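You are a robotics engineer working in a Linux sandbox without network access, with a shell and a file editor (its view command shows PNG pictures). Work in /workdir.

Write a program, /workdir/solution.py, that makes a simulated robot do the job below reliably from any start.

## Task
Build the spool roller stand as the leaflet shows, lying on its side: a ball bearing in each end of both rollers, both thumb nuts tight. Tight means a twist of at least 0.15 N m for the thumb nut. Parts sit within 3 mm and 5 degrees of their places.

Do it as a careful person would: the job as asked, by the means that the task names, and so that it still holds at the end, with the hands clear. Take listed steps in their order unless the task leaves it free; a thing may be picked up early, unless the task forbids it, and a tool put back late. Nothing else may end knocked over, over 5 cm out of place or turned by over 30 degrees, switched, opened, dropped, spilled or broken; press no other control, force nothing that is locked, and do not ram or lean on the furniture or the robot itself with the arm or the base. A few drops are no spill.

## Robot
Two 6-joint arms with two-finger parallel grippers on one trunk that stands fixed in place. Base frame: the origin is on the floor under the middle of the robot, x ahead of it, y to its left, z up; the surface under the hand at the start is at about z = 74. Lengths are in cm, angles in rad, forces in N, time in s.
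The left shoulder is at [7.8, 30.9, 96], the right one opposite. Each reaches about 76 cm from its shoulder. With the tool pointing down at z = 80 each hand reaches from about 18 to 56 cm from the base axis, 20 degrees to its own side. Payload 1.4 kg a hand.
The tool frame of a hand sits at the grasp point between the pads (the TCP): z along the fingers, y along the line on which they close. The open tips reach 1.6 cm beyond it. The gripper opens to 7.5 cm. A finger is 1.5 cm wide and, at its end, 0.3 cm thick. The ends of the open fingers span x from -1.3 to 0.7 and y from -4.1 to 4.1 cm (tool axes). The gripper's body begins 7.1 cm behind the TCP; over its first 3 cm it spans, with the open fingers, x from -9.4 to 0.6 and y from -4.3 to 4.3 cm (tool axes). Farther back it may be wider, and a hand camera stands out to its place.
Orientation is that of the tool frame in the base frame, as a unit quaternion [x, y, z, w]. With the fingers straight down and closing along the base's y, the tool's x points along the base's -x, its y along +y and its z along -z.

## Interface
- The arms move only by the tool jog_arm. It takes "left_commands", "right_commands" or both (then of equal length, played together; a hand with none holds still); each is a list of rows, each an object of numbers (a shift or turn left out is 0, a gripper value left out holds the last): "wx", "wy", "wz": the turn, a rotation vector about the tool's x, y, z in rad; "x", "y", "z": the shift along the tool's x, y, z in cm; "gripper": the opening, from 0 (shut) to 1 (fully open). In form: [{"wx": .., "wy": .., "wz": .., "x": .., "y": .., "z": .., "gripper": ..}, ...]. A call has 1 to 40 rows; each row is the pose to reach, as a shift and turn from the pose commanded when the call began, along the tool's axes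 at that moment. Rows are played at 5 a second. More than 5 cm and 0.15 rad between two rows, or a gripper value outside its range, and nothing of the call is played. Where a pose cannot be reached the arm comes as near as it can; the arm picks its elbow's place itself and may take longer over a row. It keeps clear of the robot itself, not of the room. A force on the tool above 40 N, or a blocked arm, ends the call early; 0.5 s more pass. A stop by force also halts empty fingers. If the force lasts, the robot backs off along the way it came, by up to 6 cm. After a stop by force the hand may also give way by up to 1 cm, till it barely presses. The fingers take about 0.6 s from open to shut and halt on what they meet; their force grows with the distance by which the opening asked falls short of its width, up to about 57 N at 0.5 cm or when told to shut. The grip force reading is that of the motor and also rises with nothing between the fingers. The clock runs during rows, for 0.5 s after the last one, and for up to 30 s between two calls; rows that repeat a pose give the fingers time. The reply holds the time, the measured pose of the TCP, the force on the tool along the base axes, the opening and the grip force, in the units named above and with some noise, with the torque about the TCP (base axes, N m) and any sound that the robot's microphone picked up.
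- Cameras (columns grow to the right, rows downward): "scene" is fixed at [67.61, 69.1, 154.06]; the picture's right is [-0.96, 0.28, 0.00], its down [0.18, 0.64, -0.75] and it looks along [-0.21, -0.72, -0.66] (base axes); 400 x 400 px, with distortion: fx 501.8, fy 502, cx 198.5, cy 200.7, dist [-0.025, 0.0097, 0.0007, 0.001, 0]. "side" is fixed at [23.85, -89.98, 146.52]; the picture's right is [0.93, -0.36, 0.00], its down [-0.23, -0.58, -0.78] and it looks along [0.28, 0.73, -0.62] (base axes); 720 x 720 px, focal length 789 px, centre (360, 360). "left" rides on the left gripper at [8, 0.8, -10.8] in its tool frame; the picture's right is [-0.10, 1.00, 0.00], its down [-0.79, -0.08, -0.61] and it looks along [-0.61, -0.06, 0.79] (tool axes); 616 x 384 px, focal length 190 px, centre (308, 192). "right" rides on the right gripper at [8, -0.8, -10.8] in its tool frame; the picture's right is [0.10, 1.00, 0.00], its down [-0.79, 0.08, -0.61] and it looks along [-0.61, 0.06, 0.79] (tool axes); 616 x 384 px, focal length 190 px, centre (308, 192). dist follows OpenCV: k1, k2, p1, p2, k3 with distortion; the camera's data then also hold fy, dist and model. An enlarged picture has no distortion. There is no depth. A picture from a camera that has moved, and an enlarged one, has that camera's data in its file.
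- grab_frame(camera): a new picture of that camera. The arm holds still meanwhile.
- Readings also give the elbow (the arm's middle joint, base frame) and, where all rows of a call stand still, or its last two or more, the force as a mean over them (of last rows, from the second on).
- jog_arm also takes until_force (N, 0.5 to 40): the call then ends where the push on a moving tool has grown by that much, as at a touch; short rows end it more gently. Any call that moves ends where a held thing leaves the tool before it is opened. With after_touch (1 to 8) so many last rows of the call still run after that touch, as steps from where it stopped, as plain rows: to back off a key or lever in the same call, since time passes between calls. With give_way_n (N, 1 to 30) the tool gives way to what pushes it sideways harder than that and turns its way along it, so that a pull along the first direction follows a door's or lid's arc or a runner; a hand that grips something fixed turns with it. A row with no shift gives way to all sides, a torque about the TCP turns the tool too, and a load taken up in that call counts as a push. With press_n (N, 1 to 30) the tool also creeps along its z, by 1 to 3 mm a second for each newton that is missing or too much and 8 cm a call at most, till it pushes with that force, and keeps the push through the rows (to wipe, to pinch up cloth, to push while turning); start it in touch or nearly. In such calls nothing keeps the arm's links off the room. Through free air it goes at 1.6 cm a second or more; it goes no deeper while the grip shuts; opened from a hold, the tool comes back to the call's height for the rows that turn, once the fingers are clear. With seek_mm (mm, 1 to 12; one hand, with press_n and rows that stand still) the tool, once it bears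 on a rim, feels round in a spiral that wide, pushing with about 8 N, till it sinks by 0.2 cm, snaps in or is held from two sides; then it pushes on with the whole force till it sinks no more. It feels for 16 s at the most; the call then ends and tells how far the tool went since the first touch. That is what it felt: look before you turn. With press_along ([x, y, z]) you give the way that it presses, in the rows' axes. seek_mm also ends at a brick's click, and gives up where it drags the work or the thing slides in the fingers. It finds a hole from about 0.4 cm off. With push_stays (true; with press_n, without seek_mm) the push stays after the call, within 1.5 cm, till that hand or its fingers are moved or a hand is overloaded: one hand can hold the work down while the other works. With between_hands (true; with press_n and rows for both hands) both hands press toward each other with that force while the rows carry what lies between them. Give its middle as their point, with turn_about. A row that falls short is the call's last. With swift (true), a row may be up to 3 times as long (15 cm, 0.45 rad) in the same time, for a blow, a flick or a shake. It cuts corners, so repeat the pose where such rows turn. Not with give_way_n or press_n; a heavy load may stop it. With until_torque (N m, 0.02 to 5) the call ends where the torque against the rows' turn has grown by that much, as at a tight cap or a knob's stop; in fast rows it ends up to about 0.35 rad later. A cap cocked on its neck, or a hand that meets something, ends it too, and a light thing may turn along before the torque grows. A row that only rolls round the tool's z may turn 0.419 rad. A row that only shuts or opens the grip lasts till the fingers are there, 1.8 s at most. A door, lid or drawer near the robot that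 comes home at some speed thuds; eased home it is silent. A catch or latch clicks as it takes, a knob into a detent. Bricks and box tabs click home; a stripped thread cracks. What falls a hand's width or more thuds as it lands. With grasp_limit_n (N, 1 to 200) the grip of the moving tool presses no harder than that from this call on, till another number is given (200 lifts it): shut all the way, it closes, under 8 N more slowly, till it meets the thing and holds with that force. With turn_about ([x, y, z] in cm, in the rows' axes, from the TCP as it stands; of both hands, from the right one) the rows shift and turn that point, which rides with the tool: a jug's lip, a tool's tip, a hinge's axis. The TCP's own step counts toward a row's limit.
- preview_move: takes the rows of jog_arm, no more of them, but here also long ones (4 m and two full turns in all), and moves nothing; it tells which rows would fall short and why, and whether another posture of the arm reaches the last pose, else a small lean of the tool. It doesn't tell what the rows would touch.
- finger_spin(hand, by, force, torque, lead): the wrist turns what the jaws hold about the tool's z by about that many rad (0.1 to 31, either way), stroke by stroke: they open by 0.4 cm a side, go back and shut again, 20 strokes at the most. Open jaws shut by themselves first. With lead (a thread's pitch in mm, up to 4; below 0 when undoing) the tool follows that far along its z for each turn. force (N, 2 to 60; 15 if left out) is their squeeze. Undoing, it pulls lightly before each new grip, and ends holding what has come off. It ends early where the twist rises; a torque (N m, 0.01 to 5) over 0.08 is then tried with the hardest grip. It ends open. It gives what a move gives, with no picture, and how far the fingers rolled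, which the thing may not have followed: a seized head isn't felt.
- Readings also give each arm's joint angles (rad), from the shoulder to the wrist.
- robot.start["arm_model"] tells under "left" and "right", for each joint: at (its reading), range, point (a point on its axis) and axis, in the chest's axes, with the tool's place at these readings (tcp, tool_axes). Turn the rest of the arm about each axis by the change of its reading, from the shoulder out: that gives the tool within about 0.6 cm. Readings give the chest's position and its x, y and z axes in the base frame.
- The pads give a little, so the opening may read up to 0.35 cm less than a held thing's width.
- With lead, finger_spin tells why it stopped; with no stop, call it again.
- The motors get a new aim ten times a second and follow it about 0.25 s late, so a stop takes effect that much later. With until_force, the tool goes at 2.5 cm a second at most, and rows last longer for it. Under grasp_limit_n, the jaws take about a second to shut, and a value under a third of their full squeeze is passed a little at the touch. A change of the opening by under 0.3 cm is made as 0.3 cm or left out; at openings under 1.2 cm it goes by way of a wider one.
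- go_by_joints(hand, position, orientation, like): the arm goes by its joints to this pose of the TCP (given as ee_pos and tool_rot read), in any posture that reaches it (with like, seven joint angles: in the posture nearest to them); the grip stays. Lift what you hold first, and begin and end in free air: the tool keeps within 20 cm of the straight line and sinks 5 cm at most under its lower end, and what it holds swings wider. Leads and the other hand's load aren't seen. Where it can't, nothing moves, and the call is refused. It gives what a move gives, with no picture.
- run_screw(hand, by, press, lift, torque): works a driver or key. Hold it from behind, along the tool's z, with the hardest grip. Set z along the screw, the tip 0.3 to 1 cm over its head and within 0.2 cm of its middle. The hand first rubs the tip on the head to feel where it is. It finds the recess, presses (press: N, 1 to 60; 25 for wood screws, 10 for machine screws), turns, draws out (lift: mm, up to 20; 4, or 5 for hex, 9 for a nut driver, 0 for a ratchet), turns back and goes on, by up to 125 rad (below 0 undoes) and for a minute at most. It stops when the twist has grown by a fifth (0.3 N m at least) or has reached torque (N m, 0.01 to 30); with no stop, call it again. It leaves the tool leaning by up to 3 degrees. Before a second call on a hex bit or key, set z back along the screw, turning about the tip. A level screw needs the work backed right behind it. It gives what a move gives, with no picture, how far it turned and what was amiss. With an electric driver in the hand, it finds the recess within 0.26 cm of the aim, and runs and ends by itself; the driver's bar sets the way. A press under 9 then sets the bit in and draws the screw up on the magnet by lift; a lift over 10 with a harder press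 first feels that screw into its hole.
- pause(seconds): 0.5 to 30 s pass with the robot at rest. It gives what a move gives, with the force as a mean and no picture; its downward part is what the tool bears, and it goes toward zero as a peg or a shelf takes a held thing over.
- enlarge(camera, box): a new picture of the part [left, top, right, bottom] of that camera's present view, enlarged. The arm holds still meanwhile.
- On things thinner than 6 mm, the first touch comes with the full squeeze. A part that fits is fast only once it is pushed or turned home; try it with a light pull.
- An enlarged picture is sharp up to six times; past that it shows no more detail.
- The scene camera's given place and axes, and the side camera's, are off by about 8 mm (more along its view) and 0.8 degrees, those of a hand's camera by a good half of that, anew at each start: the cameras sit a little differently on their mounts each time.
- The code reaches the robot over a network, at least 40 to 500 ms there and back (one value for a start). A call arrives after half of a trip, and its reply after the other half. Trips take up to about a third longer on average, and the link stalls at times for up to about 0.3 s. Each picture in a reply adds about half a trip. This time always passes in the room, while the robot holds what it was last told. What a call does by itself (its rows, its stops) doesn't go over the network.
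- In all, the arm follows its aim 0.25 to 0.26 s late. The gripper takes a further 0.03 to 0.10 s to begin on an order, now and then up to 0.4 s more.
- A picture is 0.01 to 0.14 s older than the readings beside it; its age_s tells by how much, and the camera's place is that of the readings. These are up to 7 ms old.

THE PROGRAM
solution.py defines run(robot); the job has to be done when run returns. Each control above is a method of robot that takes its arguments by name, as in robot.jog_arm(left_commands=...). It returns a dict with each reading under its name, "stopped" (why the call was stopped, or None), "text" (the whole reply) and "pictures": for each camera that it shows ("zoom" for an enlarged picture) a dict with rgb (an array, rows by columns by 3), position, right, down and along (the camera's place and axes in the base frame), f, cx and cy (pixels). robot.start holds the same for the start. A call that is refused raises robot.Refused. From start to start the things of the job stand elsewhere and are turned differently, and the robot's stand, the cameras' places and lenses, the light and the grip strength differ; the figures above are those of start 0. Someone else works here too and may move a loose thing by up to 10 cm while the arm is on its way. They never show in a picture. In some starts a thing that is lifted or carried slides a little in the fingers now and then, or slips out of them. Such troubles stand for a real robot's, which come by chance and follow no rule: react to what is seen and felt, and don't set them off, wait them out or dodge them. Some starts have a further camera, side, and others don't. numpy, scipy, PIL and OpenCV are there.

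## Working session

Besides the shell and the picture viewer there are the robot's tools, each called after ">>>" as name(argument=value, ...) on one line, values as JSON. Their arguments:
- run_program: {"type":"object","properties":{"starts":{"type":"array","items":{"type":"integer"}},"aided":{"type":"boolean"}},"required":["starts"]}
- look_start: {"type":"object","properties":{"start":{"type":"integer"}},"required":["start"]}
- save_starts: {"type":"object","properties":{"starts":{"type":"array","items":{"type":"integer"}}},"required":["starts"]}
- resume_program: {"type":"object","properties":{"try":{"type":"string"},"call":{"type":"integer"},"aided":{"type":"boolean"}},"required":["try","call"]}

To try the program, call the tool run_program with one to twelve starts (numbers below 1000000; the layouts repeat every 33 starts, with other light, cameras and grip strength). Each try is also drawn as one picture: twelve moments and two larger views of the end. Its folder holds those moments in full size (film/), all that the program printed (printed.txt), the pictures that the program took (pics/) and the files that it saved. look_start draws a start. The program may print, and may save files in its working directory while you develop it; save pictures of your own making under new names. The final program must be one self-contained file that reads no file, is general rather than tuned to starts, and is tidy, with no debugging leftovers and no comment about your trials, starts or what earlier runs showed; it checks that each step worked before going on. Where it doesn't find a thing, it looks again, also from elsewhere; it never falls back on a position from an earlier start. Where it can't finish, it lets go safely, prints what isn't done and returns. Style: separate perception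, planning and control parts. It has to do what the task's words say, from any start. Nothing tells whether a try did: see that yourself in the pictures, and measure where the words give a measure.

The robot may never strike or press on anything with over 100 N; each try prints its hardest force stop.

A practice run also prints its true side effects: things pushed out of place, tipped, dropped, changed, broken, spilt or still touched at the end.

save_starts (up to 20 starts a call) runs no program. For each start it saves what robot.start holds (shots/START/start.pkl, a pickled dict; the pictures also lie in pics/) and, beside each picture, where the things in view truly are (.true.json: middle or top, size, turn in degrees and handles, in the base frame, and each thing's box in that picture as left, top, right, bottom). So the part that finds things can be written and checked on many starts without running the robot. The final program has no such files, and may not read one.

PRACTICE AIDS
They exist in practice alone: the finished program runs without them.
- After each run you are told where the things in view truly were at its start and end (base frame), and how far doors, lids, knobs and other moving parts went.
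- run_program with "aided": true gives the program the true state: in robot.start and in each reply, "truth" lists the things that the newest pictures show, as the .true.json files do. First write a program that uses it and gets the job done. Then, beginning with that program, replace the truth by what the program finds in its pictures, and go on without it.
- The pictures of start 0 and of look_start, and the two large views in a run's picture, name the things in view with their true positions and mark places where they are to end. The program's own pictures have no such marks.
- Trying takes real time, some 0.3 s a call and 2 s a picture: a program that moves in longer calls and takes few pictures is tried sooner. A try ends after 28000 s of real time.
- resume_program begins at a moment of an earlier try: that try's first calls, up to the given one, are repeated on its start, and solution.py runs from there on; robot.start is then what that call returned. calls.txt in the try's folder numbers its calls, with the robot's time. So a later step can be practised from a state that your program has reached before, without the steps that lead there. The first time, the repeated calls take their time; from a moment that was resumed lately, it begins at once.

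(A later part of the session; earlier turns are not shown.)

```bash
cd /workdir; cat src/e_eye.py; cat dev/t_roll.py; cat dev/ed.py dev/build.py
```

```text
# ======================================================================================
# Perception: colours, the bare bench, and the hand cameras
# ======================================================================================

def colour_masks(picture):
    red, green, blue = np.moveaxis(cv2.GaussianBlur(picture.rgb, (0, 0), 0.6), -1, 0) + 1e-3
    green, blue = green / red, blue / red
    seal = ((green < 0.76) & (blue > 0.42 + 0.4 * (green - 0.7)) & (blue > 0.1 + 0.6 * green) & (red > 0.35)).astype(np.uint8)
    return {"wood": (green > 0.62) & (green < 0.8) & (blue > 0.26) & (blue < 0.5) & (red > 0.3),
            "orange": (green < 0.59) & (blue < 0.23) & (red > 0.5),
            "red": cv2.dilate(seal, np.ones((3, 3), np.uint8)) > 0,
            "blue": (blue > 1.4) & (blue * red > 0.2),
            "pale": (blue > 0.52) & (blue < 1.1) & (red > 0.55),
            "dark": (red < 0.45) & (blue > 0.42) & (blue < 1.3)}


def along_axis(bottom, top, aside=0.0):
    return np.linspace(bottom, top, 6)[:, None] * UP + [0, aside, 0]


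@dataclass
class Look:
    """How a part shows in a wide picture; the points of all but long parts are laid out for an eye at +x."""
    colour: str
    core: np.ndarray              # points that have the colour
    beside: np.ndarray            # points that mostly have not
    ground: np.ndarray            # points on the bench around it
    bare: float                   # the share of them that has to be wood
    spread: float
    long: bool = False            # whether the points are laid out in the part's own axes


LOOKS = {
    PLATE: Look("orange", rectangle(6.6, 1.7, 0.8, 0.1, 1.0)[0], rectangle(8.5, 3.7, 0.4, 0.1, 1.0)[0],
                rectangle(9.5, 5.0, 0, 0.1, 2.0)[0], 0.45, 7.5, True),
    BRACE: Look("blue", along_axis(1.5, 8.5), circle(4.5, 5.0, count=12)[0], circle(6.5, 0, count=16)[0], 0.3, 3.5),
    ROLLER: Look("pale", np.vstack([along_axis(0.5, 6, -0.9), along_axis(0.5, 6, 0.9), circle(1.6, 7.4, count=6)[0]]),
                 np.vstack([along_axis(0.5, 7.4, -2.7), along_axis(0.5, 7.4, 2.7), [(2.9, 0, 0), (-3.2, 0, 7.4)] * 2]),
                 circle(3.0, 0, count=16)[0], 0.4, 2.0),
    NUT: Look("dark", circle(0.9, 0.9, count=8)[0], circle(2.4, 0.6, count=12)[0], circle(2.8, 0, count=16)[0], 0.55, 1.5),
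    BEARING: Look("red", circle(0.78, 0.7, count=10)[0], circle(1.7, 0.7, count=10)[0], circle(5.0, 0, count=16)[0], 0.3, 1.5),
    LYING_BRACE: Look("blue", rectangle(3.4, 1.5, 0.8, 0.1, 0.8)[0], rectangle(5.4, 3.1, 0.4, 0.1, 1.0)[0],
                      rectangle(6.0, 4.0, 0, 0.1, 2.0)[0], 0.3, 4.0, True),
    LYING_ROLLER: Look("pale", rectangle(3.0, 0.8, 1.9, 0.1, 0.8)[0], rectangle(5.2, 3.0, 1.9, 0.1, 1.0)[0],
                       rectangle(6.0, 4.0, 0, 0.1, 2.0)[0], 0.3, 3.0, True),
}
BENCH_X, BENCH_Y = np.arange(12, 88, 0.25), np.arange(-80, 80, 0.25)


def bench_grid(stride=1):
    x, y = np.meshgrid(BENCH_X[::stride], BENCH_Y[::stride], indexing="ij")
    return np.stack([x, y, np.full_like(x, BENCH)], -1)


def mask_at(picture, mask, points):
    column, row = np.moveaxis(np.clip(np.round(picture.project(points)).astype(int), 0, picture.size - 1), -1, 0)
    return mask[row, column]


def coloured_share(picture, mask, points):
    """For each row of points: the share of the visible ones that have the colour, and the share that is visible."""
    seen = picture.sees(points.reshape(-1, 3)).reshape(points.shape[:-1])
    return (mask_at(picture, mask, points) & seen).sum(-1) / np.maximum(seen.sum(-1), 1), seen.mean(-1)


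def sightings(picture, masks, shape, rest):
    """Rough poses at which the colours of the picture suggest this part, the likeliest first."""
    look = LOOKS[shape]
    mask = masks[look.colour]
    cells = bench_grid(1 if look.spread < 2 else 2).reshape(-1, 3) + rest * UP
    away = picture.pose[:3, 3] - cells
    cells = cells[(np.linalg.norm(away, axis=1) < 52) & (unit(away)[:, 2] > 0.5)]
    probes = cells[:, None] + (circle(0.9, look.core[0, 2], count=4)[0] if look.long else look.core[::3])
    cells = cells[mask_at(picture, mask, probes).mean(1) > 0.6]
    cells = cells[picture.sees(cells + look.core.mean(0))]
    away = picture.pose[:3, 3] - cells
    found = []
    for yaws in np.arange(0, np.pi, 10 * DEG)[:, None] if look.long else [np.arctan2(away[:, 1], away[:, 0])]:
        if not len(cells):
            break
        turns = Rotation.from_rotvec(np.broadcast_to(yaws, len(cells))[:, None] * UP).as_matrix()
        inside, visible = coloured_share(picture, mask, cells[:, None] + look.core @ np.swapaxes(turns, 1, 2))
        likely = (inside > 0.75) & (visible > 0.55)
        places, turns = cells[likely], turns[likely]
        outside, _ = coloured_share(picture, mask, places[:, None] + look.beside @ np.swapaxes(turns, 1, 2))
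        wood, _ = coloured_share(picture, masks["wood"], places[:, None] + look.ground @ np.swapaxes(turns, 1, 2) - rest * UP)
        scores = inside[likely] - outside + 0.2 * visible[likely]
        keep = (scores > 0.75) & (outside < 0.35) & (wood > look.bare)
        found += zip(scores[keep], poses(places[keep], turns[keep]))
    kept = []
    for _, where in sorted(found, key=lambda entry: -entry[0]):
        if all(norm(where[:3, 3] - other[:3, 3]) > 1.5 * look.spread for other in kept):
            kept.append(where)
    return kept


def stand_sightings(picture, stand):
    """Rough poses of the stand: its side plate shows whole, but the other parts hide some of its axle plate."""
    masks = colour_masks(picture)
    if stand.has(SIDE_PLATE):
        return [shifted(where, -UP * SidePlate.seat) for where in sightings(picture, masks, PLATE, SidePlate.seat)]
    near = cv2.dilate(masks["orange"].astype(np.uint8), np.ones((35, 35), np.uint8)) > 0
    masks["orange"] |= near & (masks["pale"] | masks["blue"])
    return sightings(picture, masks, PLATE, 0.0)


class BenchMap:
    """Where the bench has been seen bare, on a grid of half centimetres."""
    SPACING = 0.5

    def __init__(self):
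        self.cells = bench_grid(2)
        self.bare = np.zeros(self.cells.shape[:2], bool)
        self.inland = np.zeros(self.cells.shape[:2])          # how far each cell lies behind the near edge

    def draw(self, pictures):
        cells = self.cells.reshape(-1, 3)
        for picture in pictures:
            steep = unit(picture.pose[:3, 3] - cells)[:, 2] > 0.4
            wood = cv2.erode(colour_masks(picture)["wood"].astype(np.uint8), np.ones((2, 2), np.uint8)) > 0
            self.bare |= (steep & mask_at(picture, wood, cells) & picture.sees(cells)).reshape(self.bare.shape)
        x, y = self.cells[..., 0], self.cells[..., 1]
        stretches = self.distances(self.bare) > 1.2
        columns = stretches.any(0) & (np.abs(y[0]) < 50)
        slope, offset = siegelslopes(x[stretches.argmax(0), 0][columns] - 1.2, y[0, columns])
        self.inland = x - offset - slope * y
        self.bare &= self.inland > 0

    def index(self, points):
        steps = np.round((np.asarray(points)[..., :2] - self.cells[0, 0, :2]) / self.SPACING).astype(int)
        return tuple(np.moveaxis(np.clip(steps, 0, np.array(self.bare.shape) - 1), -1, 0))

    def distances(self, mask):
        """For each cell, how far it is to the nearest one outside the mask."""
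        return cv2.distanceTransform(mask.astype(np.uint8), cv2.DIST_L2, 5) * self.SPACING

    def beneath(self, shape, where, margin):
        """The cells that a part covers."""
        local = apply(inv(where), self.cells)[..., :2]
        return np.all(np.abs(local) < np.abs(shape.skin()).max(0)[:2] + margin, axis=-1)

    def clutter(self):
        """Points on top of whatever covers the bench: low if it is narrow, and rising if it is wide."""
        depth = self.distances(~self.bare)
        covered = ((self.inland > 2) & (np.cumsum(self.bare, axis=0) > 0) & (depth > 0.6))[::2, ::2]
        heights = np.where(depth < 3.5, 2.3, np.minimum(1.8 * depth + 1, 28))[::2, ::2]
        return self.cells[::2, ::2][covered] + heights[covered][:, None] * UP


def tool_reading(reply, hand):
    return pose(reply[hand + "_ee_pos"], Rotation.from_quat(reply[hand + "_tool_rot"]).as_matrix())


class Eye:
    """The camera of one hand; what it sees goes into the belief."""

    def __init__(self, robot, hand, belief):
        self.robot, self.hand, self.belief = robot, hand, belief
        first = robot.start["pictures"][hand]
        self.gains = colour_gains(first["rgb"])
        self.frame = Picture(first, self.gains)
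        self.mount = inv(tool_reading(robot.start, hand)) @ self.frame.pose

    def aim(self, picture, tool=None):
        """Gives a picture the camera's pose and the gripper that hides a part of it."""
        tool = self.belief.tool(self.hand) if tool is None else tool
        picture.pose = tool @ self.mount
        picture.blockers = [s.grown(0.2).moved(tool) for s in gripper_solids(self.belief.openings[self.hand])]
        return picture

    def snap(self, points=None, margin=1.0):
        """A new picture, enlarged as far as it still holds these points with a margin."""
        if points is None:
            return self.aim(Picture(self.robot.grab_frame(camera=self.hand)["pictures"][self.hand], self.gains))
        frame = self.aim(self.frame)
        pixels = np.clip(frame.project(points), 0, frame.size)
        border = margin * frame.f / norm(points.mean(0) - frame.pose[:3, 3])
        low, high = pixels.min(0) - border, pixels.max(0) + border
        half = frame.size / 2 * np.clip(((high - low) / frame.size).max(), 1 / 6, 0.98)
        middle = np.clip((low + high) / 2, half, frame.size - half)
        box = [float(edge) for edge in np.r_[middle - half, middle + half]]
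        return self.aim(Picture(self.robot.enlarge(camera=self.hand, box=box)["pictures"]["zoom"], self.gains))

    def calibrate(self):
        """Finds how the camera truly sits on the hand; the bench has to be behind the fingers."""
        opening = self.belief.openings[self.hand]
        tips = np.array([(0, side * (opening / 2 + 1), z) for side in (-1, 1) for z in (1.6, -3.5)])
        mount = locate_camera(self.snap(apply(self.belief.tool(self.hand), tips), 1.5), self.mount, opening)
        if mount is not None:
            self.mount = mount
        return mount is not None

    def blockers(self, without=None, with_load=True, tool=None):
        solids = [s for t in self.belief.things if t is not without for s in t.shape.solids_at(t.pose, 0.15)]
        other = OTHER[self.hand]
        solids += [s.grown(0.4).moved(self.belief.tool(other)) for s in gripper_solids(self.belief.openings[other])]
        load = self.belief.loads[self.hand]
        if load and with_load:
            solids += load.shape.solids_at((self.belief.tool(self.hand) if tool is None else tool) @ load.pose, 0.25)
        return solids

    def share_in_view(self, thing, tool=None):
        """How much of the thing's outline neither the picture's border nor anything else cuts off."""
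        frame = self.aim(self.frame, tool)
        edges = thing.shape.edges(apply(inv(thing.pose), frame.pose[:3, 3]))
        seen = frame.sees(apply(thing.pose, edges.points), self.blockers(thing, tool=tool))
        return float(seen @ edges.weights / max(edges.weights.sum(), 1e-9))

    def close_up(self, thing):
        _, doubt = self.belief.expectation(self.hand, thing)
        return self.snap(apply(thing.pose, thing.shape.skin()), 0.6 + min(2.5 * np.sqrt(np.diag(doubt)[:3].max()), 4))

    def examine(self, thing, pictures):
        """Fits the thing in these pictures, leaving the belief as it is."""
        pictures = [self.aim(picture) for picture in pictures]
        _, doubt = self.belief.expectation(self.hand, thing)
        return find_shape(thing.shape, pictures, thing.pose, doubt, self.blockers(thing))

    def locate(self, thing, pictures=None):
        """Looks at the thing and corrects the belief; tells whether it was there."""
        fit = self.examine(thing, pictures or [self.close_up(thing)])
        return fit.good() and self.belief.correct(self.hand, thing, fit)

    def part_on_stand(self, shape, seat, picture):
        """Where a part truly is on the stand, as a step from its seat; None if it is not about there."""
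        stand = self.belief.stand
        blockers = self.blockers(stand) + stand.shape.without(shape, seat).solids_at(stand.pose, -0.05)
        doubt = doubt_of(shape.play, shape.play, 0.15, 0.02, 0.02, 0.02 if shape.symmetry else 1e-4)
        fit = fit_shape(shape, [self.aim(picture)], stand.pose @ seat, doubt, 0.4, blockers)
        return difference(stand.pose @ seat, fit.pose) if fit.good(0.55, 15) else None

    def locate_load(self, doubt, picture=None):
        """Measures how the part sits in the fingers; doubt is given in the tool's axes."""
        load, tool = self.belief.loads[self.hand], self.belief.tool(self.hand)
        picture = self.aim(picture or self.snap(apply(tool @ load.pose, load.shape.skin()), 1.2))
        to_part = carried(load.pose[:3, 3] - FINGERTIPS, load.pose[:3, :3])
        doubt = to_part @ doubt @ to_part.T
        if not load.shape.symmetry:
            doubt[5], doubt[:, 5], doubt[5, 5] = 0, 0, 1e-8
        fit = find_shape(load.shape, [picture], tool @ load.pose, doubt, self.blockers(with_load=False))
        if fit.good():
            load.pose = inv(tool) @ fit.pose
        return fit.good()
import h as H, sol as S, numpy as np, sys, cv2, glob
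for f in sys.argv[1:]:
    shape,pics,guess,doubt,bl,F0=H.loadfit(f)
    if shape is not S.ROLLER: continue
    P=pics[-1]; o=S.outline_in(P,shape,F0.pose,bl); m=S.measure_edges(shape,F0.pose,P,.15,bl)
    r=np.linalg.norm(o.edges.points[:,:2],axis=1); z=o.edges.points[:,2]; off=m[0]/o.scale*10
    side=np.sign((S.apply(F0.pose,o.edges.points)-F0.pose[:3,3])@P.pose[:3,0])
    out=[]
    for n,k in (('flankL',(abs(r-1.5)<.05)&(side<0)),('flankR',(abs(r-1.5)<.05)&(side>0)),('mouth',r<1.3),('low',(r>1.8)&(z<1)),('top',(r>1.8)&(z>6))):
        kk=k&m[1]; out.append(f"{n} {kk.sum()}/{k.sum()} {np.median(off[kk]) if kk.any() else 0:.2f}±{off[kk].std() if kk.any() else 0:.2f}")
    F=H._find(shape,pics,guess,doubt,bl)
    print(f[-14:],F0.matched.sum(),len(F0.matched),'->',F.matched.sum(),'%.0f'%o.scale,' '.join(out))
def sub(path,a,b,n=1):
    path=path if '/' in path else [f for f in __import__('glob').glob('/workdir/src/*.py') if f.split('/')[-1].startswith(path)][0]
    s=open(path).read(); assert s.count(a)>=1,(path,a); open(path,'w').write(s.replace(a,b) if n==0 else s.replace(a,b,n))
def between(path,a,b,new):
    """replaces from the start of a up to (not including) b; b None = to the end"""
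    path=path if '/' in path else [f for f in __import__('glob').glob('/workdir/src/*.py') if f.split('/')[-1].startswith(path)][0]
    s=open(path).read(); i=s.index(a); j=len(s) if b is None else s.index(b,i+1); open(path,'w').write(s[:i]+new+s[j:])
import glob,sys
txt=''.join(open(f).read() for f in sorted(glob.glob('/workdir/src/*.py')))
open('/workdir/dev/sol.py','w').write(txt)
if len(sys.argv)>1: open('/workdir/solution.py','w').write(txt)
```

```bash
cd /workdir
cat dev/lg; for s in 0 6 22 31; do echo "== $s"; grep -E "TROUBLE|RECOVER|STOPPED|jog_arm:" runs/030_start$s/log.txt | cut -c1-260 | head -20; done
```

```text
#!/bin/bash
# lg run start [from-step] [to-step] [f]
f=/workdir/runs/$(printf %03d $1)_start$2/log.txt
awk -v a=${3:-0} -v b=${4:-99} '/^STEP/{s=$2} s>=a&&s<=b' $f | { if [ -z "$5" ]; then grep -v "^   fit"; else cat; fi; } | grep -vE "^(== check|  File|    [~^a-z]|Traceback|During|$)" | grep -vE "jog_arm: stops so far: [0-9]+, the hardest at [0-9]+ N( \| stopped.*)?$" | sed -E 's/\[ +/[/g; s/ +\]/]/g; s/([^ ]) +/\1 /g' | cut -c 1-${W:-170}
== 0
   [397] jog_arm STOPPED: stopped in row 20 (right hand): the held thing left the tool; the commanded pose is now the measured one
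  TROUBLE [397] Trouble the fingers missed the thumb nut < check_grip stroke run_home fasten attempt drive
  RECOVER [397] False
   [420] jog_arm STOPPED: stopped in row 23 (right hand): the held thing left the tool; the commanded pose is now the measured one
  TROUBLE [420] Trouble the fingers missed the thumb nut < check_grip stroke run_home fasten attempt drive
  RECOVER [420] False
  TROUBLE [428] Trouble the left arm did not get to its place < travel park look_from around tour find_stand
  RECOVER [428] True
  TROUBLE [438] Trouble the left arm did not get to its place < travel come_down reach_for steady fasten attempt
  RECOVER [438] False
  TROUBLE [444] Trouble the left arm did not get to its place < travel park look_from around tour find_stand
  RECOVER [444] False
  TROUBLE [454] Trouble the left arm did not get to its place < travel come_down reach_for steady fasten attempt
  RECOVER [454] True
  TROUBLE [460] Trouble the left arm did not get to its place < travel park look_from around tour find_stand
== 6
   [220] jog_arm: heard: thud
   [220] jog_arm STOPPED: stopped in row 14 (left hand): the held thing left the tool; the commanded pose is now the measured one
  TROUBLE [220] Trouble the bearing has left the fingers < check_load send follow arrive travel approach insert
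  RECOVER [220] False
   [396] jog_arm STOPPED: stopped in row 23 (right hand): the held thing left the tool; the commanded pose is now the measured one
  TROUBLE [396] Trouble the fingers missed the thumb nut < check_grip stroke run_home fasten attempt drive
  RECOVER [396] False
   [422] jog_arm STOPPED: stopped in row 21 (right hand): the held thing left the tool; the commanded pose is now the measured one
  TROUBLE [422] Trouble the fingers missed the thumb nut < check_grip stroke run_home fasten attempt drive
  RECOVER [422] False
  TROUBLE [431] Trouble the left arm did not get to its place < travel park look_from around tour find_stand
  RECOVER [431] True
  TROUBLE [441] Trouble the left arm did not get to its place < travel come_down reach_for steady fasten attempt
  RECOVER [441] False
  TROUBLE [448] Trouble the left arm did not get to its place < travel park look_from around tour find_stand
  RECOVER [448] False
  TROUBLE [458] Trouble the left arm did not get to its place < travel come_down reach_for steady fasten attempt
  RECOVER [458] True
  TROUBLE [465] Trouble the left arm did not get to its place < travel park look_from around tour find_stand
== 22
   [271] jog_arm STOPPED: stopped in row 9 (right hand): the held thing left the tool; the commanded pose is now the measured one
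  TROUBLE [271] Trouble the side plate has left the fingers < check_load send follow arrive travel approach insert
  RECOVER [271] False
  TROUBLE [371] Missing the axle plate is not where it was < locate look wind_back run_home fasten attempt drive
  RECOVER [371] False
  TROUBLE [397] Missing the axle plate is not where it was < locate look wind_back run_home fasten attempt drive
  RECOVER [397] False
  TROUBLE [423] Missing the axle plate is not where it was < locate look wind_back run_home fasten attempt drive
  RECOVER [423] True
  TROUBLE [532] Trouble the fingers missed the thumb nut < check_grip stroke run_home fasten attempt drive
  RECOVER [532] False
  TROUBLE [563] Trouble the fingers missed the thumb nut < check_grip stroke run_home fasten attempt drive
  RECOVER [563] False
   [586] jog_arm STOPPED: stopped in row 25 (left hand): the held thing left the tool; the commanded pose is now the measured one
  TROUBLE [586] Trouble the fingers missed the thumb nut < check_grip stroke run_home fasten attempt drive
  RECOVER [586] True
   [613] jog_arm STOPPED: stopped in row 18 (left hand): the held thing left the tool; the commanded pose is now the measured one
  TROUBLE [613] Trouble the fingers missed the thumb nut < check_grip stroke run_home fasten attempt drive
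  RECOVER [613] False
   [636] jog_arm STOPPED: stopped in row 18 (left hand): the held thing left the tool; the commanded pose is now the measured one
== 31
  TROUBLE [320] Trouble the fingers missed the thumb nut < check_grip stroke run_home fasten attempt drive
  RECOVER [320] False
  TROUBLE [348] Trouble the fingers missed the thumb nut < check_grip stroke run_home fasten attempt drive
  RECOVER [348] False
  TROUBLE [380] Trouble the fingers missed the thumb nut < check_grip stroke run_home fasten attempt drive
  RECOVER [380] True
  TROUBLE [408] Trouble the fingers missed the thumb nut < check_grip stroke run_home fasten attempt drive
  RECOVER [408] False
  TROUBLE [436] Trouble the fingers missed the thumb nut < check_grip stroke run_home fasten attempt drive
  RECOVER [436] False
   [463] jog_arm STOPPED: stopped in row 17 (left hand): the held thing left the tool; the commanded pose is now the measured one
  TROUBLE [463] Trouble the fingers missed the thumb nut < check_grip stroke run_home fasten attempt drive
  RECOVER [463] True
   [486] jog_arm STOPPED: stopped in row 18 (left hand): the held thing left the tool; the commanded pose is now the measured one
  TROUBLE [486] Trouble the fingers missed the thumb nut < check_grip stroke run_home fasten attempt drive
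```

```bash
cd /workdir; for s in 0 6; do echo "== $s"; W=170 dev/lg 30 $s 10 11 | head -48; done
```

```text
== 0
STEP 10 fastening a thumb nut
  pick [319] thumb nut right at [35.62 -13.51 74.01] tilt 30 course 71 cost 0.4
   pick miss [-1.06 -0.26 0.05 0.11 0.04 0.06] F[0.8, 0.4, 1.9] w4.41
   in hand [-0.86 0.25 0.03 0.07 -0.15 0.1] F[1.5, -0.3, -2.7] w2.61
   pick miss [0.36 0.18 1.39 0.44 -0.07 -0.26] F[-0.1, -0.2, 1.3] w6.83
   NEW [339] cross brace [36.2, 0.6, 78.6] y-89 t0
   offset [342] [1.84 0.29 25.27 -0.34 0.01 -0.24]
   offset [345] [-0.97 0.53 10.87 0.08 -0.07 -0.76]
   offset [348] [0.07 -0.9 15.6 -0.16 -0.11 0.22]
   stroke [350] right 160 tilt 30 twist -0.01 counted 9.99 seen 9.99 ([84.0, 85.4], 14.0) [37.72 -0.23] 91
   on stand thumb nut [-0.45 -0.46 1.01 0.24 -0.22 0.]
   stroke [353] right 160 tilt 30 twist 0.02 counted 9.94 seen 9.97 ([83.9, 85.3], -146.0) [37.76 -0.2] 92
   on stand thumb nut [-0.6 -0.54 1.13 0.2 -0.2 0.]
   stroke [357] right 160 tilt 30 twist 0.01 counted 9.88 seen 9.95 ([83.9, 85.3], 53.0) [37.81 -0.18] 92
   on stand thumb nut [-0.47 -0.34 0.58 0.01 -0.15 -0.]
   stroke [360] right 160 tilt 30 twist -0.01 counted 9.83 seen 9.91 ([83.8, 85.2], -104.0) [37.91 -0.23] 92
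   on stand thumb nut [-0.43 -0.21 0.38 -0.08 -0. -0.]
   stroke [363] right 160 tilt 30 twist -0.05 counted 9.77 seen 9.87 ([83.8, 85.2], 97.0) [37.96 -0.25] 92
   on stand thumb nut [-0.44 -0.26 0.33 0.02 -0.09 0.]
   stroke [366] right 160 tilt 30 twist -0.02 counted 9.72 seen 9.82 ([83.7, 85.1], -64.0) [38. -0.25] 92
   on stand thumb nut [-0.32 -0.19 -0.24 0.07 0.05 0.]
   stroke [369] right 160 tilt 30 twist 0.02 counted 9.66 seen 9.76 ([83.6, 85.1], 140.0) [38.05 -0.28] 92
   on stand thumb nut [-0.48 -0.2 0.18 -0.05 0.12 -0.]
   stroke [372] right 160 tilt 30 twist -0.01 counted 9.61 seen 9.71 ([83.6, 85.0], -19.0) [38.08 -0.28] 92
   on stand thumb nut [-0.57 -0.2 0.42 -0.17 0.09 -0.]
   stroke [375] right 160 tilt 30 twist -0.01 counted 9.55 seen 9.66 ([83.5, 84.9], -179.0) [38.12 -0.26] 92
   on stand thumb nut [-0.57 -0.13 0.13 -0.09 -0.01 0.]
   stroke [378] right 160 tilt 30 twist -0.07 counted 9.49 seen 9.61 ([83.5, 84.9], 22.0) [38.16 -0.24] 93
   on stand thumb nut [-0.49 -0.31 -0.01 0.07 0.06 0.]
   stroke [381] right 160 tilt 30 twist -0.03 counted 9.44 seen 9.56 ([83.4, 84.8], -136.0) [38.2 -0.25] 93
   on stand thumb nut [-0.49 -0.2 0.03 -0.09 0.07 -0.]
   NEW [384] flanged roller [37.0, -4.6, 78.7] y-105 t0
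   stroke [384] right 160 tilt 30 twist -0.05 counted 9.38 seen 9.50 ([83.4, 84.8], 65.0) [38.23 -0.28] 92
   NEW [385] ball bearing [37.0, -4.7, 75.3] y-118 t0
   on stand thumb nut [-0.46 -0.28 0.11 -0.2 0.23 0.]
   stroke [387] right 160 tilt 30 twist 0.02 counted 9.33 seen 9.45 ([83.3, 84.7], -96.0) [38.29 -0.26] 93
   on stand thumb nut [-0.45 0.14 -0.23 -0.03 -0.06 0.]
   stroke [391] right 70 tilt 30 twist 0.06 counted 9.30 seen 9.42 ([83.3, 84.7], -165.0) [38.37 -0.2] 93
   on stand thumb nut [-0.46 0.31 -0.12 0.03 -0.15 -0.]
   stroke [394] right 70 tilt 30 twist 0.47 counted 9.28 seen 9.39 ([83.3, 84.8], 171.0) [38.41 -0.2] 93
   on stand thumb nut [-0.34 0.44 0.24 -0.23 -0.16 -0.]
   [397] jog_arm STOPPED: stopped in row 20 (right hand): the held thing left the tool; the commanded pose is now the measured one
  TROUBLE [397] Trouble the fingers missed the thumb nut < check_grip stroke run_home fasten attempt drive
  RECOVER [397] False
  stand at [406] [37.79 -0.5 73.99] 90
   pick miss [0.14 0.34 -0.01 0.15 -0.14 -0.17] F[0.7, 1.0, 2.2] w6.79
   on stand thumb nut [-0.28 0.19 -0.1 0.13 0.13 0.]
   [420] jog_arm STOPPED: stopped in row 23 (right hand): the held thing left the tool; the commanded pose is now the measured one
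== 6
STEP 10 fastening a thumb nut
  pick [319] thumb nut right at [47.17 -7.67 73.99] tilt 20 course 81 cost 0.4
   pick miss [0.79 -0.14 -0.08 0.11 0.02 0.18] F[0.0, 0.1, 1.6] w4.39
   in hand [0.46 -0.39 0.62 0.07 -0.03 0.21] F[2.2, 0.4, -0.9] w2.67
   pick miss [-1.34 0.88 0.05 0.12 0.24 0.06] F[-0.1, -1.0, 0.7] w6.83
   offset [342] [0.16 0.3 25.28 -0.43 0.02 0.24]
   offset [345] [-0.36 -0.18 13.12 -0.18 0.13 0.08]
   stroke [347] right 160 tilt 20 twist 0.05 counted 9.99 seen 9.99 ([84.0, 85.4], -148.0) [38.13 -1.13] 82
   on stand thumb nut [-0.31 -0.06 0.52 -0.12 -0.03 0.]
   stroke [350] right 160 tilt 30 twist 0.01 counted 9.94 seen 9.95 ([83.9, 85.3], 51.0) [38.16 -1.19] 82
   on stand thumb nut [0.05 -0.11 -0.42 -0.02 0.17 0.]
   stroke [353] right 160 tilt 30 twist 0.01 counted 9.88 seen 9.89 ([83.9, 85.3], -107.0) [38.24 -1.21] 82
   on stand thumb nut [-0.18 -0.05 0.61 -0.03 0.11 0.]
   stroke [356] right 160 tilt 30 twist 0.01 counted 9.83 seen 9.85 ([83.8, 85.2], 94.0) [38.27 -1.22] 82
   on stand thumb nut [-0.12 -0.02 -0.51 -0.06 0.14 -0.]
   stroke [359] right 160 tilt 30 twist 0.02 counted 9.77 seen 9.78 ([83.8, 85.2], -66.0) [38.31 -1.22] 82
   on stand thumb nut [-0.11 0.04 0.05 -0.18 0.23 -0.]
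   stroke [363] right 160 tilt 30 twist 0.01 counted 9.72 seen 9.72 ([83.7, 85.1], 134.0) [38.46 -1.23] 83
   on stand thumb nut [-0.2 0.07 -0.06 -0.18 0.19 0.]
   stroke [366] right 160 tilt 30 twist -0.01 counted 9.66 seen 9.67 ([83.6, 85.1], -24.0) [38.49 -1.25] 82
   on stand thumb nut [-0.16 -0.11 0.08 -0.01 0.23 0.]
   stroke [369] right 160 tilt 30 twist 0.04 counted 9.61 seen 9.61 ([83.6, 85.0], 177.0) [38.51 -1.22] 82
   on stand thumb nut [-0.2 -0.13 0.15 -0.12 0.23 -0.]
   stroke [372] right 160 tilt 30 twist 0.04 counted 9.55 seen 9.56 ([83.5, 84.9], 17.0) [38.52 -1.21] 82
   on stand thumb nut [-0.27 -0.4 -0.1 0.28 0.01 -0.]
   stroke [375] right 160 tilt 30 twist 0.02 counted 9.49 seen 9.50 ([83.5, 84.9], -141.0) [38.5 -1.21] 82
   on stand thumb nut [-0.13 -0.08 0.09 -0.14 0.15 -0.]
   stroke [380] right 160 tilt 30 twist -0.04 counted 9.44 seen 9.45 ([83.4, 84.8], 61.0) [38.62 -1.24] 82
   on stand thumb nut [-0.27 -0.15 0.06 0.06 -0.01 0.]
   stroke [383] right 160 tilt 30 twist 0.04 counted 9.38 seen 9.40 ([83.4, 84.8], -99.0) [38.65 -1.2] 82
   on stand thumb nut [-0.39 0.07 0.06 -0.17 0. -0.]
   stroke [386] right 160 tilt 30 twist -0.05 counted 9.33 seen 9.34 ([83.3, 84.7], 103.0) [38.7 -1.22] 82
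   on stand thumb nut [-0.23 0.25 0.56 -0.08 -0.02 -0.]
   stroke [390] right 70 tilt 30 twist 0.08 counted 9.30 seen 9.34 ([83.3, 84.7], 34.0) [38.77 -1.2] 83
   on stand thumb nut [-0.17 0.19 0.52 -0.07 0.12 -0.]
   stroke [393] right 70 tilt 30 twist 0.53 counted 9.28 seen 9.33 ([83.3, 84.7], 9.0) [38.8 -1.2] 82
   on stand thumb nut [-0.34 0.57 0.63 -0.18 0.01 -0.]
   [396] jog_arm STOPPED: stopped in row 23 (right hand): the held thing left the tool; the commanded pose is now the measured one
  TROUBLE [396] Trouble the fingers missed the thumb nut < check_grip stroke run_home fasten attempt drive
  RECOVER [396] False
  stand at [405] [38.27 -1.27 74.01] 81
   pick miss [-1.42 1.13 -0.47 -0.08 0.16 -0.54] F[0.4, 1.4, 0.9] w6.79
   on stand thumb nut [-0.46 0.35 0.66 0.07 0.11 -0.]
   stroke [419] right 70 tilt 30 twist 0.55 counted 9.25 seen 9.34 ([83.3, 84.7], 6.0) [38.3 -1.25] 80
   on stand thumb nut [-0.3 0.31 0.33 -0.09 -0.22 -0.]
   [422] jog_arm STOPPED: stopped in row 21 (right hand): the held thing left the tool; the commanded pose is now the measured one
  TROUBLE [422] Trouble the fingers missed the thumb nut < check_grip stroke run_home fasten attempt drive
  RECOVER [422] False
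```

```bash
cd /workdir; for s in 22 31 24; do echo "== $s"; W=150 dev/lg 30 $s 10 11 | grep -E "stroke|TROUBLE|STOPP|pick|STEP" | head -60; done
```

```text
== 22
STEP 10 fastening a thumb nut
  pick [318] thumb nut right at [40.07 -14.42 73.99] tilt 20 course 17 cost 0.4
   pick miss [-0.21 -0.71 1.02 0.37 -0.17 0.42] F[0.1, -1.2, 1.4] w4.39
   pick miss [1.17 -0.29 0.57 -0.31 0.23 0.05] F[0.0, 0.7, 1.9] w6.82
   stroke [349] right 160 tilt 20 twist 0.03 counted 9.99 seen 9.99 ([84.0, 85.4], -110.0) [38.22 4.94] 89
   stroke [353] right 160 tilt 30 twist 0.04 counted 9.94 seen 9.97 ([83.9, 85.3], 90.0) [38.21 4.96] 89
   stroke [356] right 160 tilt 30 twist -0.02 counted 9.88 seen 9.95 ([83.9, 85.3], -70.0) [38.26 4.95] 90
   stroke [359] right 160 tilt 30 twist 0.02 counted 9.83 seen 9.93 ([83.8, 85.2], 132.0) [38.33 4.96] 90
   stroke [362] right 160 tilt 30 twist -0.04 counted 9.77 seen 9.90 ([83.8, 85.2], -28.0) [38.4 4.97] 90
   stroke [365] right 160 tilt 30 twist -0.01 counted 9.72 seen 9.86 ([83.7, 85.1], 172.0) [38.45 4.99] 90
   stroke [368] right 160 tilt 30 twist -0.01 counted 9.66 seen 9.82 ([83.6, 85.1], 14.0) [38.51 5.02] 90
  TROUBLE [371] Missing the axle plate is not where it was < locate look wind_back run_home fasten attempt drive
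   pick miss [0.13 -1.77 0.07 0.15 -0.01 -0.54] F[-1.0, 0.6, 1.2] w6.78
   stroke [394] right 160 tilt 30 twist 0.05 counted 9.61 seen 9.74 ([83.6, 85.0], -144.0) [38.5 4.9] 91
  TROUBLE [397] Missing the axle plate is not where it was < locate look wind_back run_home fasten attempt drive
   pick miss [0.17 -0.89 0.34 0.04 -0.2 0.04] F[0.0, 0.5, 2.0] w6.78
   stroke [420] right 160 tilt 30 twist -0.01 counted 9.55 seen 9.67 ([83.5, 84.9], 55.0) [38.62 4.79] 92
  TROUBLE [423] Missing the axle plate is not where it was < locate look wind_back run_home fasten attempt drive
   pick miss [0.76 0.26 0.79 -0.15 0.49 -0.23] F[-0.6, 0.4, 1.6] w6.78
   stroke [446] right 160 tilt 30 twist 0.03 counted 9.49 seen 9.61 ([83.5, 84.9], -103.0) [38.84 4.55] 94
   stroke [450] right 160 tilt 30 twist -0.06 counted 9.44 seen 9.53 ([83.4, 84.8], 99.0) [38.94 4.47] 94
   stroke [455] right 160 tilt 30 twist 0.00 counted 9.38 seen 9.46 ([83.4, 84.8], -59.0) [39. 4.42] 94
   stroke [458] right 160 tilt 30 twist -0.02 counted 9.33 seen 9.39 ([83.3, 84.7], 140.0) [39.07 4.41] 95
   stroke [461] right 70 tilt 29 twist 0.18 counted 9.30 seen 9.37 ([83.3, 84.7], 72.0) [39.14 4.43] 94
   stroke [464] right 70 tilt 30 twist 0.79 counted 9.28 seen 9.34 ([83.4, 84.8], 52.0) [39.17 4.39] 94
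STEP 11 fastening a thumb nut
  pick [469] thumb nut left at [39.64 -8.26 73.99] tilt 40 course 17 cost 0.7
   pick miss [0.32 -0.46 -0.33 0.08 0.21 -0.34] F[-0.4, -0.4, 2.2] w4.39
   pick miss [-0.44 0.91 -0.36 -0.34 0.15 0.11] F[-0.3, -0.5, 2.3] w6.8
   stroke [497] left 160 tilt 40 twist 0.09 counted 9.99 seen 9.99 ([84.0, 85.5], -162.0) [39.22 4.58] 92
   stroke [501] left 160 tilt 30 twist 0.06 counted 9.94 seen 9.92 ([83.9, 85.3], 42.0) [39.41 4.6] 92
   stroke [506] left 160 tilt 30 twist 0.05 counted 9.88 seen 9.86 ([83.9, 85.3], -115.0) [39.5 4.73] 92
   stroke [509] left 160 tilt 30 twist 0.07 counted 9.83 seen 9.80 ([83.8, 85.2], 88.0) [39.53 4.72] 92
   stroke [512] left 160 tilt 30 twist 0.08 counted 9.77 seen 9.74 ([83.8, 85.2], -70.0) [39.56 4.71] 92
   stroke [515] left 160 tilt 30 twist 0.07 counted 9.72 seen 9.68 ([83.7, 85.1], 135.0) [39.6 4.69] 92
   stroke [518] left 160 tilt 30 twist 0.06 counted 9.66 seen 9.62 ([83.7, 85.1], -21.0) [39.62 4.69] 92
   stroke [521] left 160 tilt 30 twist 0.06 counted 9.61 seen 9.57 ([83.6, 85.0], -179.0) [39.64 4.68] 92
   stroke [524] left 160 tilt 30 twist 0.06 counted 9.55 seen 9.51 ([83.5, 85.0], 22.0) [39.64 4.66] 92
   stroke [527] left 160 tilt 30 twist 0.06 counted 9.49 seen 9.46 ([83.5, 84.9], -135.0) [39.65 4.67] 92
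  TROUBLE [532] Trouble the fingers missed the thumb nut < check_grip stroke run_home fasten attempt drive
   pick miss [0.39 0.65 1.21 -0.08 0.01 0.16] F[0.0, -0.9, 1.7] w6.78
   stroke [555] left 160 tilt 30 twist 0.04 counted 9.44 seen 9.40 ([83.4, 84.8], -39.0) [39.93 4.53] 91
   stroke [558] left 160 tilt 30 twist 0.04 counted 9.38 seen 9.33 ([83.3, 84.8], 166.0) [39.96 4.61] 91
  TROUBLE [563] Trouble the fingers missed the thumb nut < check_grip stroke run_home fasten attempt drive
   pick miss [1.15 0.43 -0.23 0.18 0.09 -0.] F[0.8, 0.1, 2.1] w6.78
   [586] jog_arm STOPPED: stopped in row 25 (left hand): the held thing left the tool; the commanded pose is now the measured one
  TROUBLE [586] Trouble the fingers missed the thumb nut < check_grip stroke run_home fasten attempt drive
   pick miss [-0.58 0.48 0.24 -0.05 0.37 0.65] F[-0.1, -0.1, 2.3] w6.78
   [613] jog_arm STOPPED: stopped in row 18 (left hand): the held thing left the tool; the commanded pose is now the measured one
  TROUBLE [613] Trouble the fingers missed the thumb nut < check_grip stroke run_home fasten attempt drive
   pick miss [-2.02 -0.21 0.73 0.17 0.31 0.48] F[1.1, -1.1, 2.0] w6.78
   [636] jog_arm STOPPED: stopped in row 18 (left hand): the held thing left the tool; the commanded pose is now the measured one
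  TROUBLE [636] Trouble the fingers missed the thumb nut < check_grip stroke run_home fasten attempt drive
  TROUBLE [644] Trouble the right arm did not get to its place < travel park look_from around tour find_stand
  TROUBLE [654] Trouble the right arm did not get to its place < travel come_down reach_for steady fasten attempt
== 31
STEP 10 fastening a thumb nut
  pick [278] thumb nut left at [48.97 -8.31 73.99] tilt 40 course -81 cost 0.7
   pick miss [-0.18 -0.76 0.24 0.11 0.12 -0.15] F[-1.7, 0.8, 0.6] w4.44
   pick miss [0.22 -0.48 -0.07 -0.04 0.03 -0.02] F[-0.5, -0.7, 2.1] w6.79
   stroke [307] left 160 tilt 39 twist 0.00 counted 9.99 seen 9.99 ([84.0, 85.4], -111.0) [39.37 0.1] -90
   stroke [311] left 160 tilt 30 twist 0.03 counted 9.94 seen 9.92 ([83.9, 85.3], 97.0) [39.59 0.16] -90
   stroke [315] left 160 tilt 30 twist 0.03 counted 9.88 seen 9.86 ([83.9, 85.3], -58.0) [39.72 0.17] -90
  TROUBLE [320] Trouble the fingers missed the thumb nut < check_grip stroke run_home fasten attempt drive
   pick miss [-0.28 0.02 -0.07 -0.19 0.06 -0.13] F[0.4, -0.6, 0.9] w6.79
   stroke [343] left 160 tilt 30 twist 0.01 counted 9.83 seen 9.78 ([83.8, 85.2], -11.0) [40.06 0.15] -90
  TROUBLE [348] Trouble the fingers missed the thumb nut < check_grip stroke run_home fasten attempt drive
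   pick miss [-0.38 0.38 0.4 0.15 0.18 0.2] F[0.7, 0.2, 1.2] w6.79
   stroke [371] left 160 tilt 30 twist 0.01 counted 9.77 seen 9.69 ([83.7, 85.1], 56.0) [40.62 0.28] -91
   stroke [375] left 160 tilt 30 twist 0.04 counted 9.72 seen 9.62 ([83.6, 85.0], -103.0) [40.65 0.36] -91
  TROUBLE [380] Trouble the fingers missed the thumb nut < check_grip stroke run_home fasten attempt drive
   pick miss [0.11 1.05 0.09 -0.18 0.31 0.4] F[-1.4, 0.7, 2.0] w6.79
   stroke [403] left 160 tilt 30 twist 0.00 counted 9.66 seen 9.52 ([83.5, 84.9], -50.0) [40.01 0.43] -86
  TROUBLE [408] Trouble the fingers missed the thumb nut < check_grip stroke run_home fasten attempt drive
   pick miss [-0.91 -0.1 -0.9 0.06 0.09 0.04] F[-0.4, -0.3, 2.2] w6.79
   stroke [431] left 160 tilt 30 twist 0.04 counted 9.61 seen 9.42 ([83.4, 84.8], 2.0) [39.78 0.82] -86
  TROUBLE [436] Trouble the fingers missed the thumb nut < check_grip stroke run_home fasten attempt drive
   pick miss [-1.05 -0.72 0.2 0.38 0.06 0.16] F[-0.2, -1.2, 1.8] w6.79
   stroke [459] left 160 tilt 30 twist 0.27 counted 9.55 seen 9.32 ([83.3, 84.7], 54.0) [40.25 0.98] -86
   [463] jog_arm STOPPED: stopped in row 17 (left hand): the held thing left the tool; the commanded pose is now the measured one
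  TROUBLE [463] Trouble the fingers missed the thumb nut < check_grip stroke run_home fasten attempt drive
   pick miss [-0.69 -0.12 0.63 0.3 -0.11 -0.07] F[-0.7, -0.8, 1.5] w6.79
   [486] jog_arm STOPPED: stopped in row 18 (left hand): the held thing left the tool; the commanded pose is now the measured one
  TROUBLE [486] Trouble the fingers missed the thumb nut < check_grip stroke run_home fasten attempt drive
== 24
STEP 10 fastening a thumb nut
  pick [262] thumb nut right at [30.08 -15.38 74.] tilt 20 course 29 cost 0.4
   pick miss [0.4 -0.51 1.26 0.18 -0.05 0.47] F[0.1, 0.3, 0.9] w4.42
   pick miss [0.41 0.23 -0. 0.27 0.63 -0.42] F[0.4, 0.4, 1.0] w6.77
   stroke [290] right 160 tilt 20 twist 0.03 counted 9.99 seen 9.99 ([84.0, 85.4], 7.0) [32.92 1.18] 90
   [295] jog_arm STOPPED: stopped in row 12 (right hand): the force on the tool passed its limit at 42 N (the readings are from after the stop); the c
  TROUBLE [295] Trouble the fingers missed the thumb nut < check_grip stroke run_home fasten attempt drive
   pick miss [-1.07 -1.4 -0.13 -0.33 0.06 0.18] F[0.3, 0.5, 2.6] w6.8
   stroke [320] right 160 tilt 30 twist 0.05 counted 9.94 seen 9.97 ([83.9, 85.3], -179.0) [34.86 -4.49] 90
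  TROUBLE [321] Trouble the right arm was held up < wind_back run_home fasten attempt drive run <module>
   pick miss [0.12 -0.82 0.55 0.01 0.08 0.24] F[0.2, -0.3, 1.5] w6.8
  TROUBLE [344] Trouble the right arm was held up < nudge wind_back run_home fasten attempt drive run
   pick miss [0.37 -1.32 0.01 -0.19 0.2 -0.21] F[0.0, 0.6, 2.3] w6.8
  TROUBLE [366] Trouble the right arm did not get to its place < travel wind_back run_home fasten attempt drive run
   pick miss [-0.07 -0.84 -0.8 -0.43 0.23 -0.39] F[0.8, 1.4, 1.2] w6.8
  TROUBLE [388] Trouble the right arm was held up < nudge wind_back run_home fasten attempt drive run
   pick miss [0.62 -0.38 -0.29 -0.12 0.28 -0.5] F[-0.5, -0.4, 0.9] w6.77
   stroke [411] right 160 tilt 30 twist 0.06 counted 9.88 seen 9.94 ([83.9, 85.3], 25.0) [35.02 -5.48] 92
  TROUBLE [412] Trouble the right arm was held up < wind_back run_home fasten attempt drive run <module>
   pick miss [-0.32 -0.75 -0.01 0.21 0.11 0.05] F[0.8, 0.0, 1.3] w6.77
   stroke [436] right 160 tilt 30 twist 0.00 counted 9.83 seen 9.90 ([83.8, 85.2], -135.0) [35.14 -5.73] 92
   stroke [439] right 160 tilt 30 twist 0.02 counted 9.77 seen 9.83 ([83.7, 85.2], 68.0) [35.12 -5.77] 92
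   stroke [442] right 160 tilt 30 twist 0.04 counted 9.72 seen 9.76 ([83.7, 85.1], -90.0) [35.1 -5.83] 92
  TROUBLE [443] Trouble the right arm was held up < wind_back run_home fasten attempt drive run <module>
```

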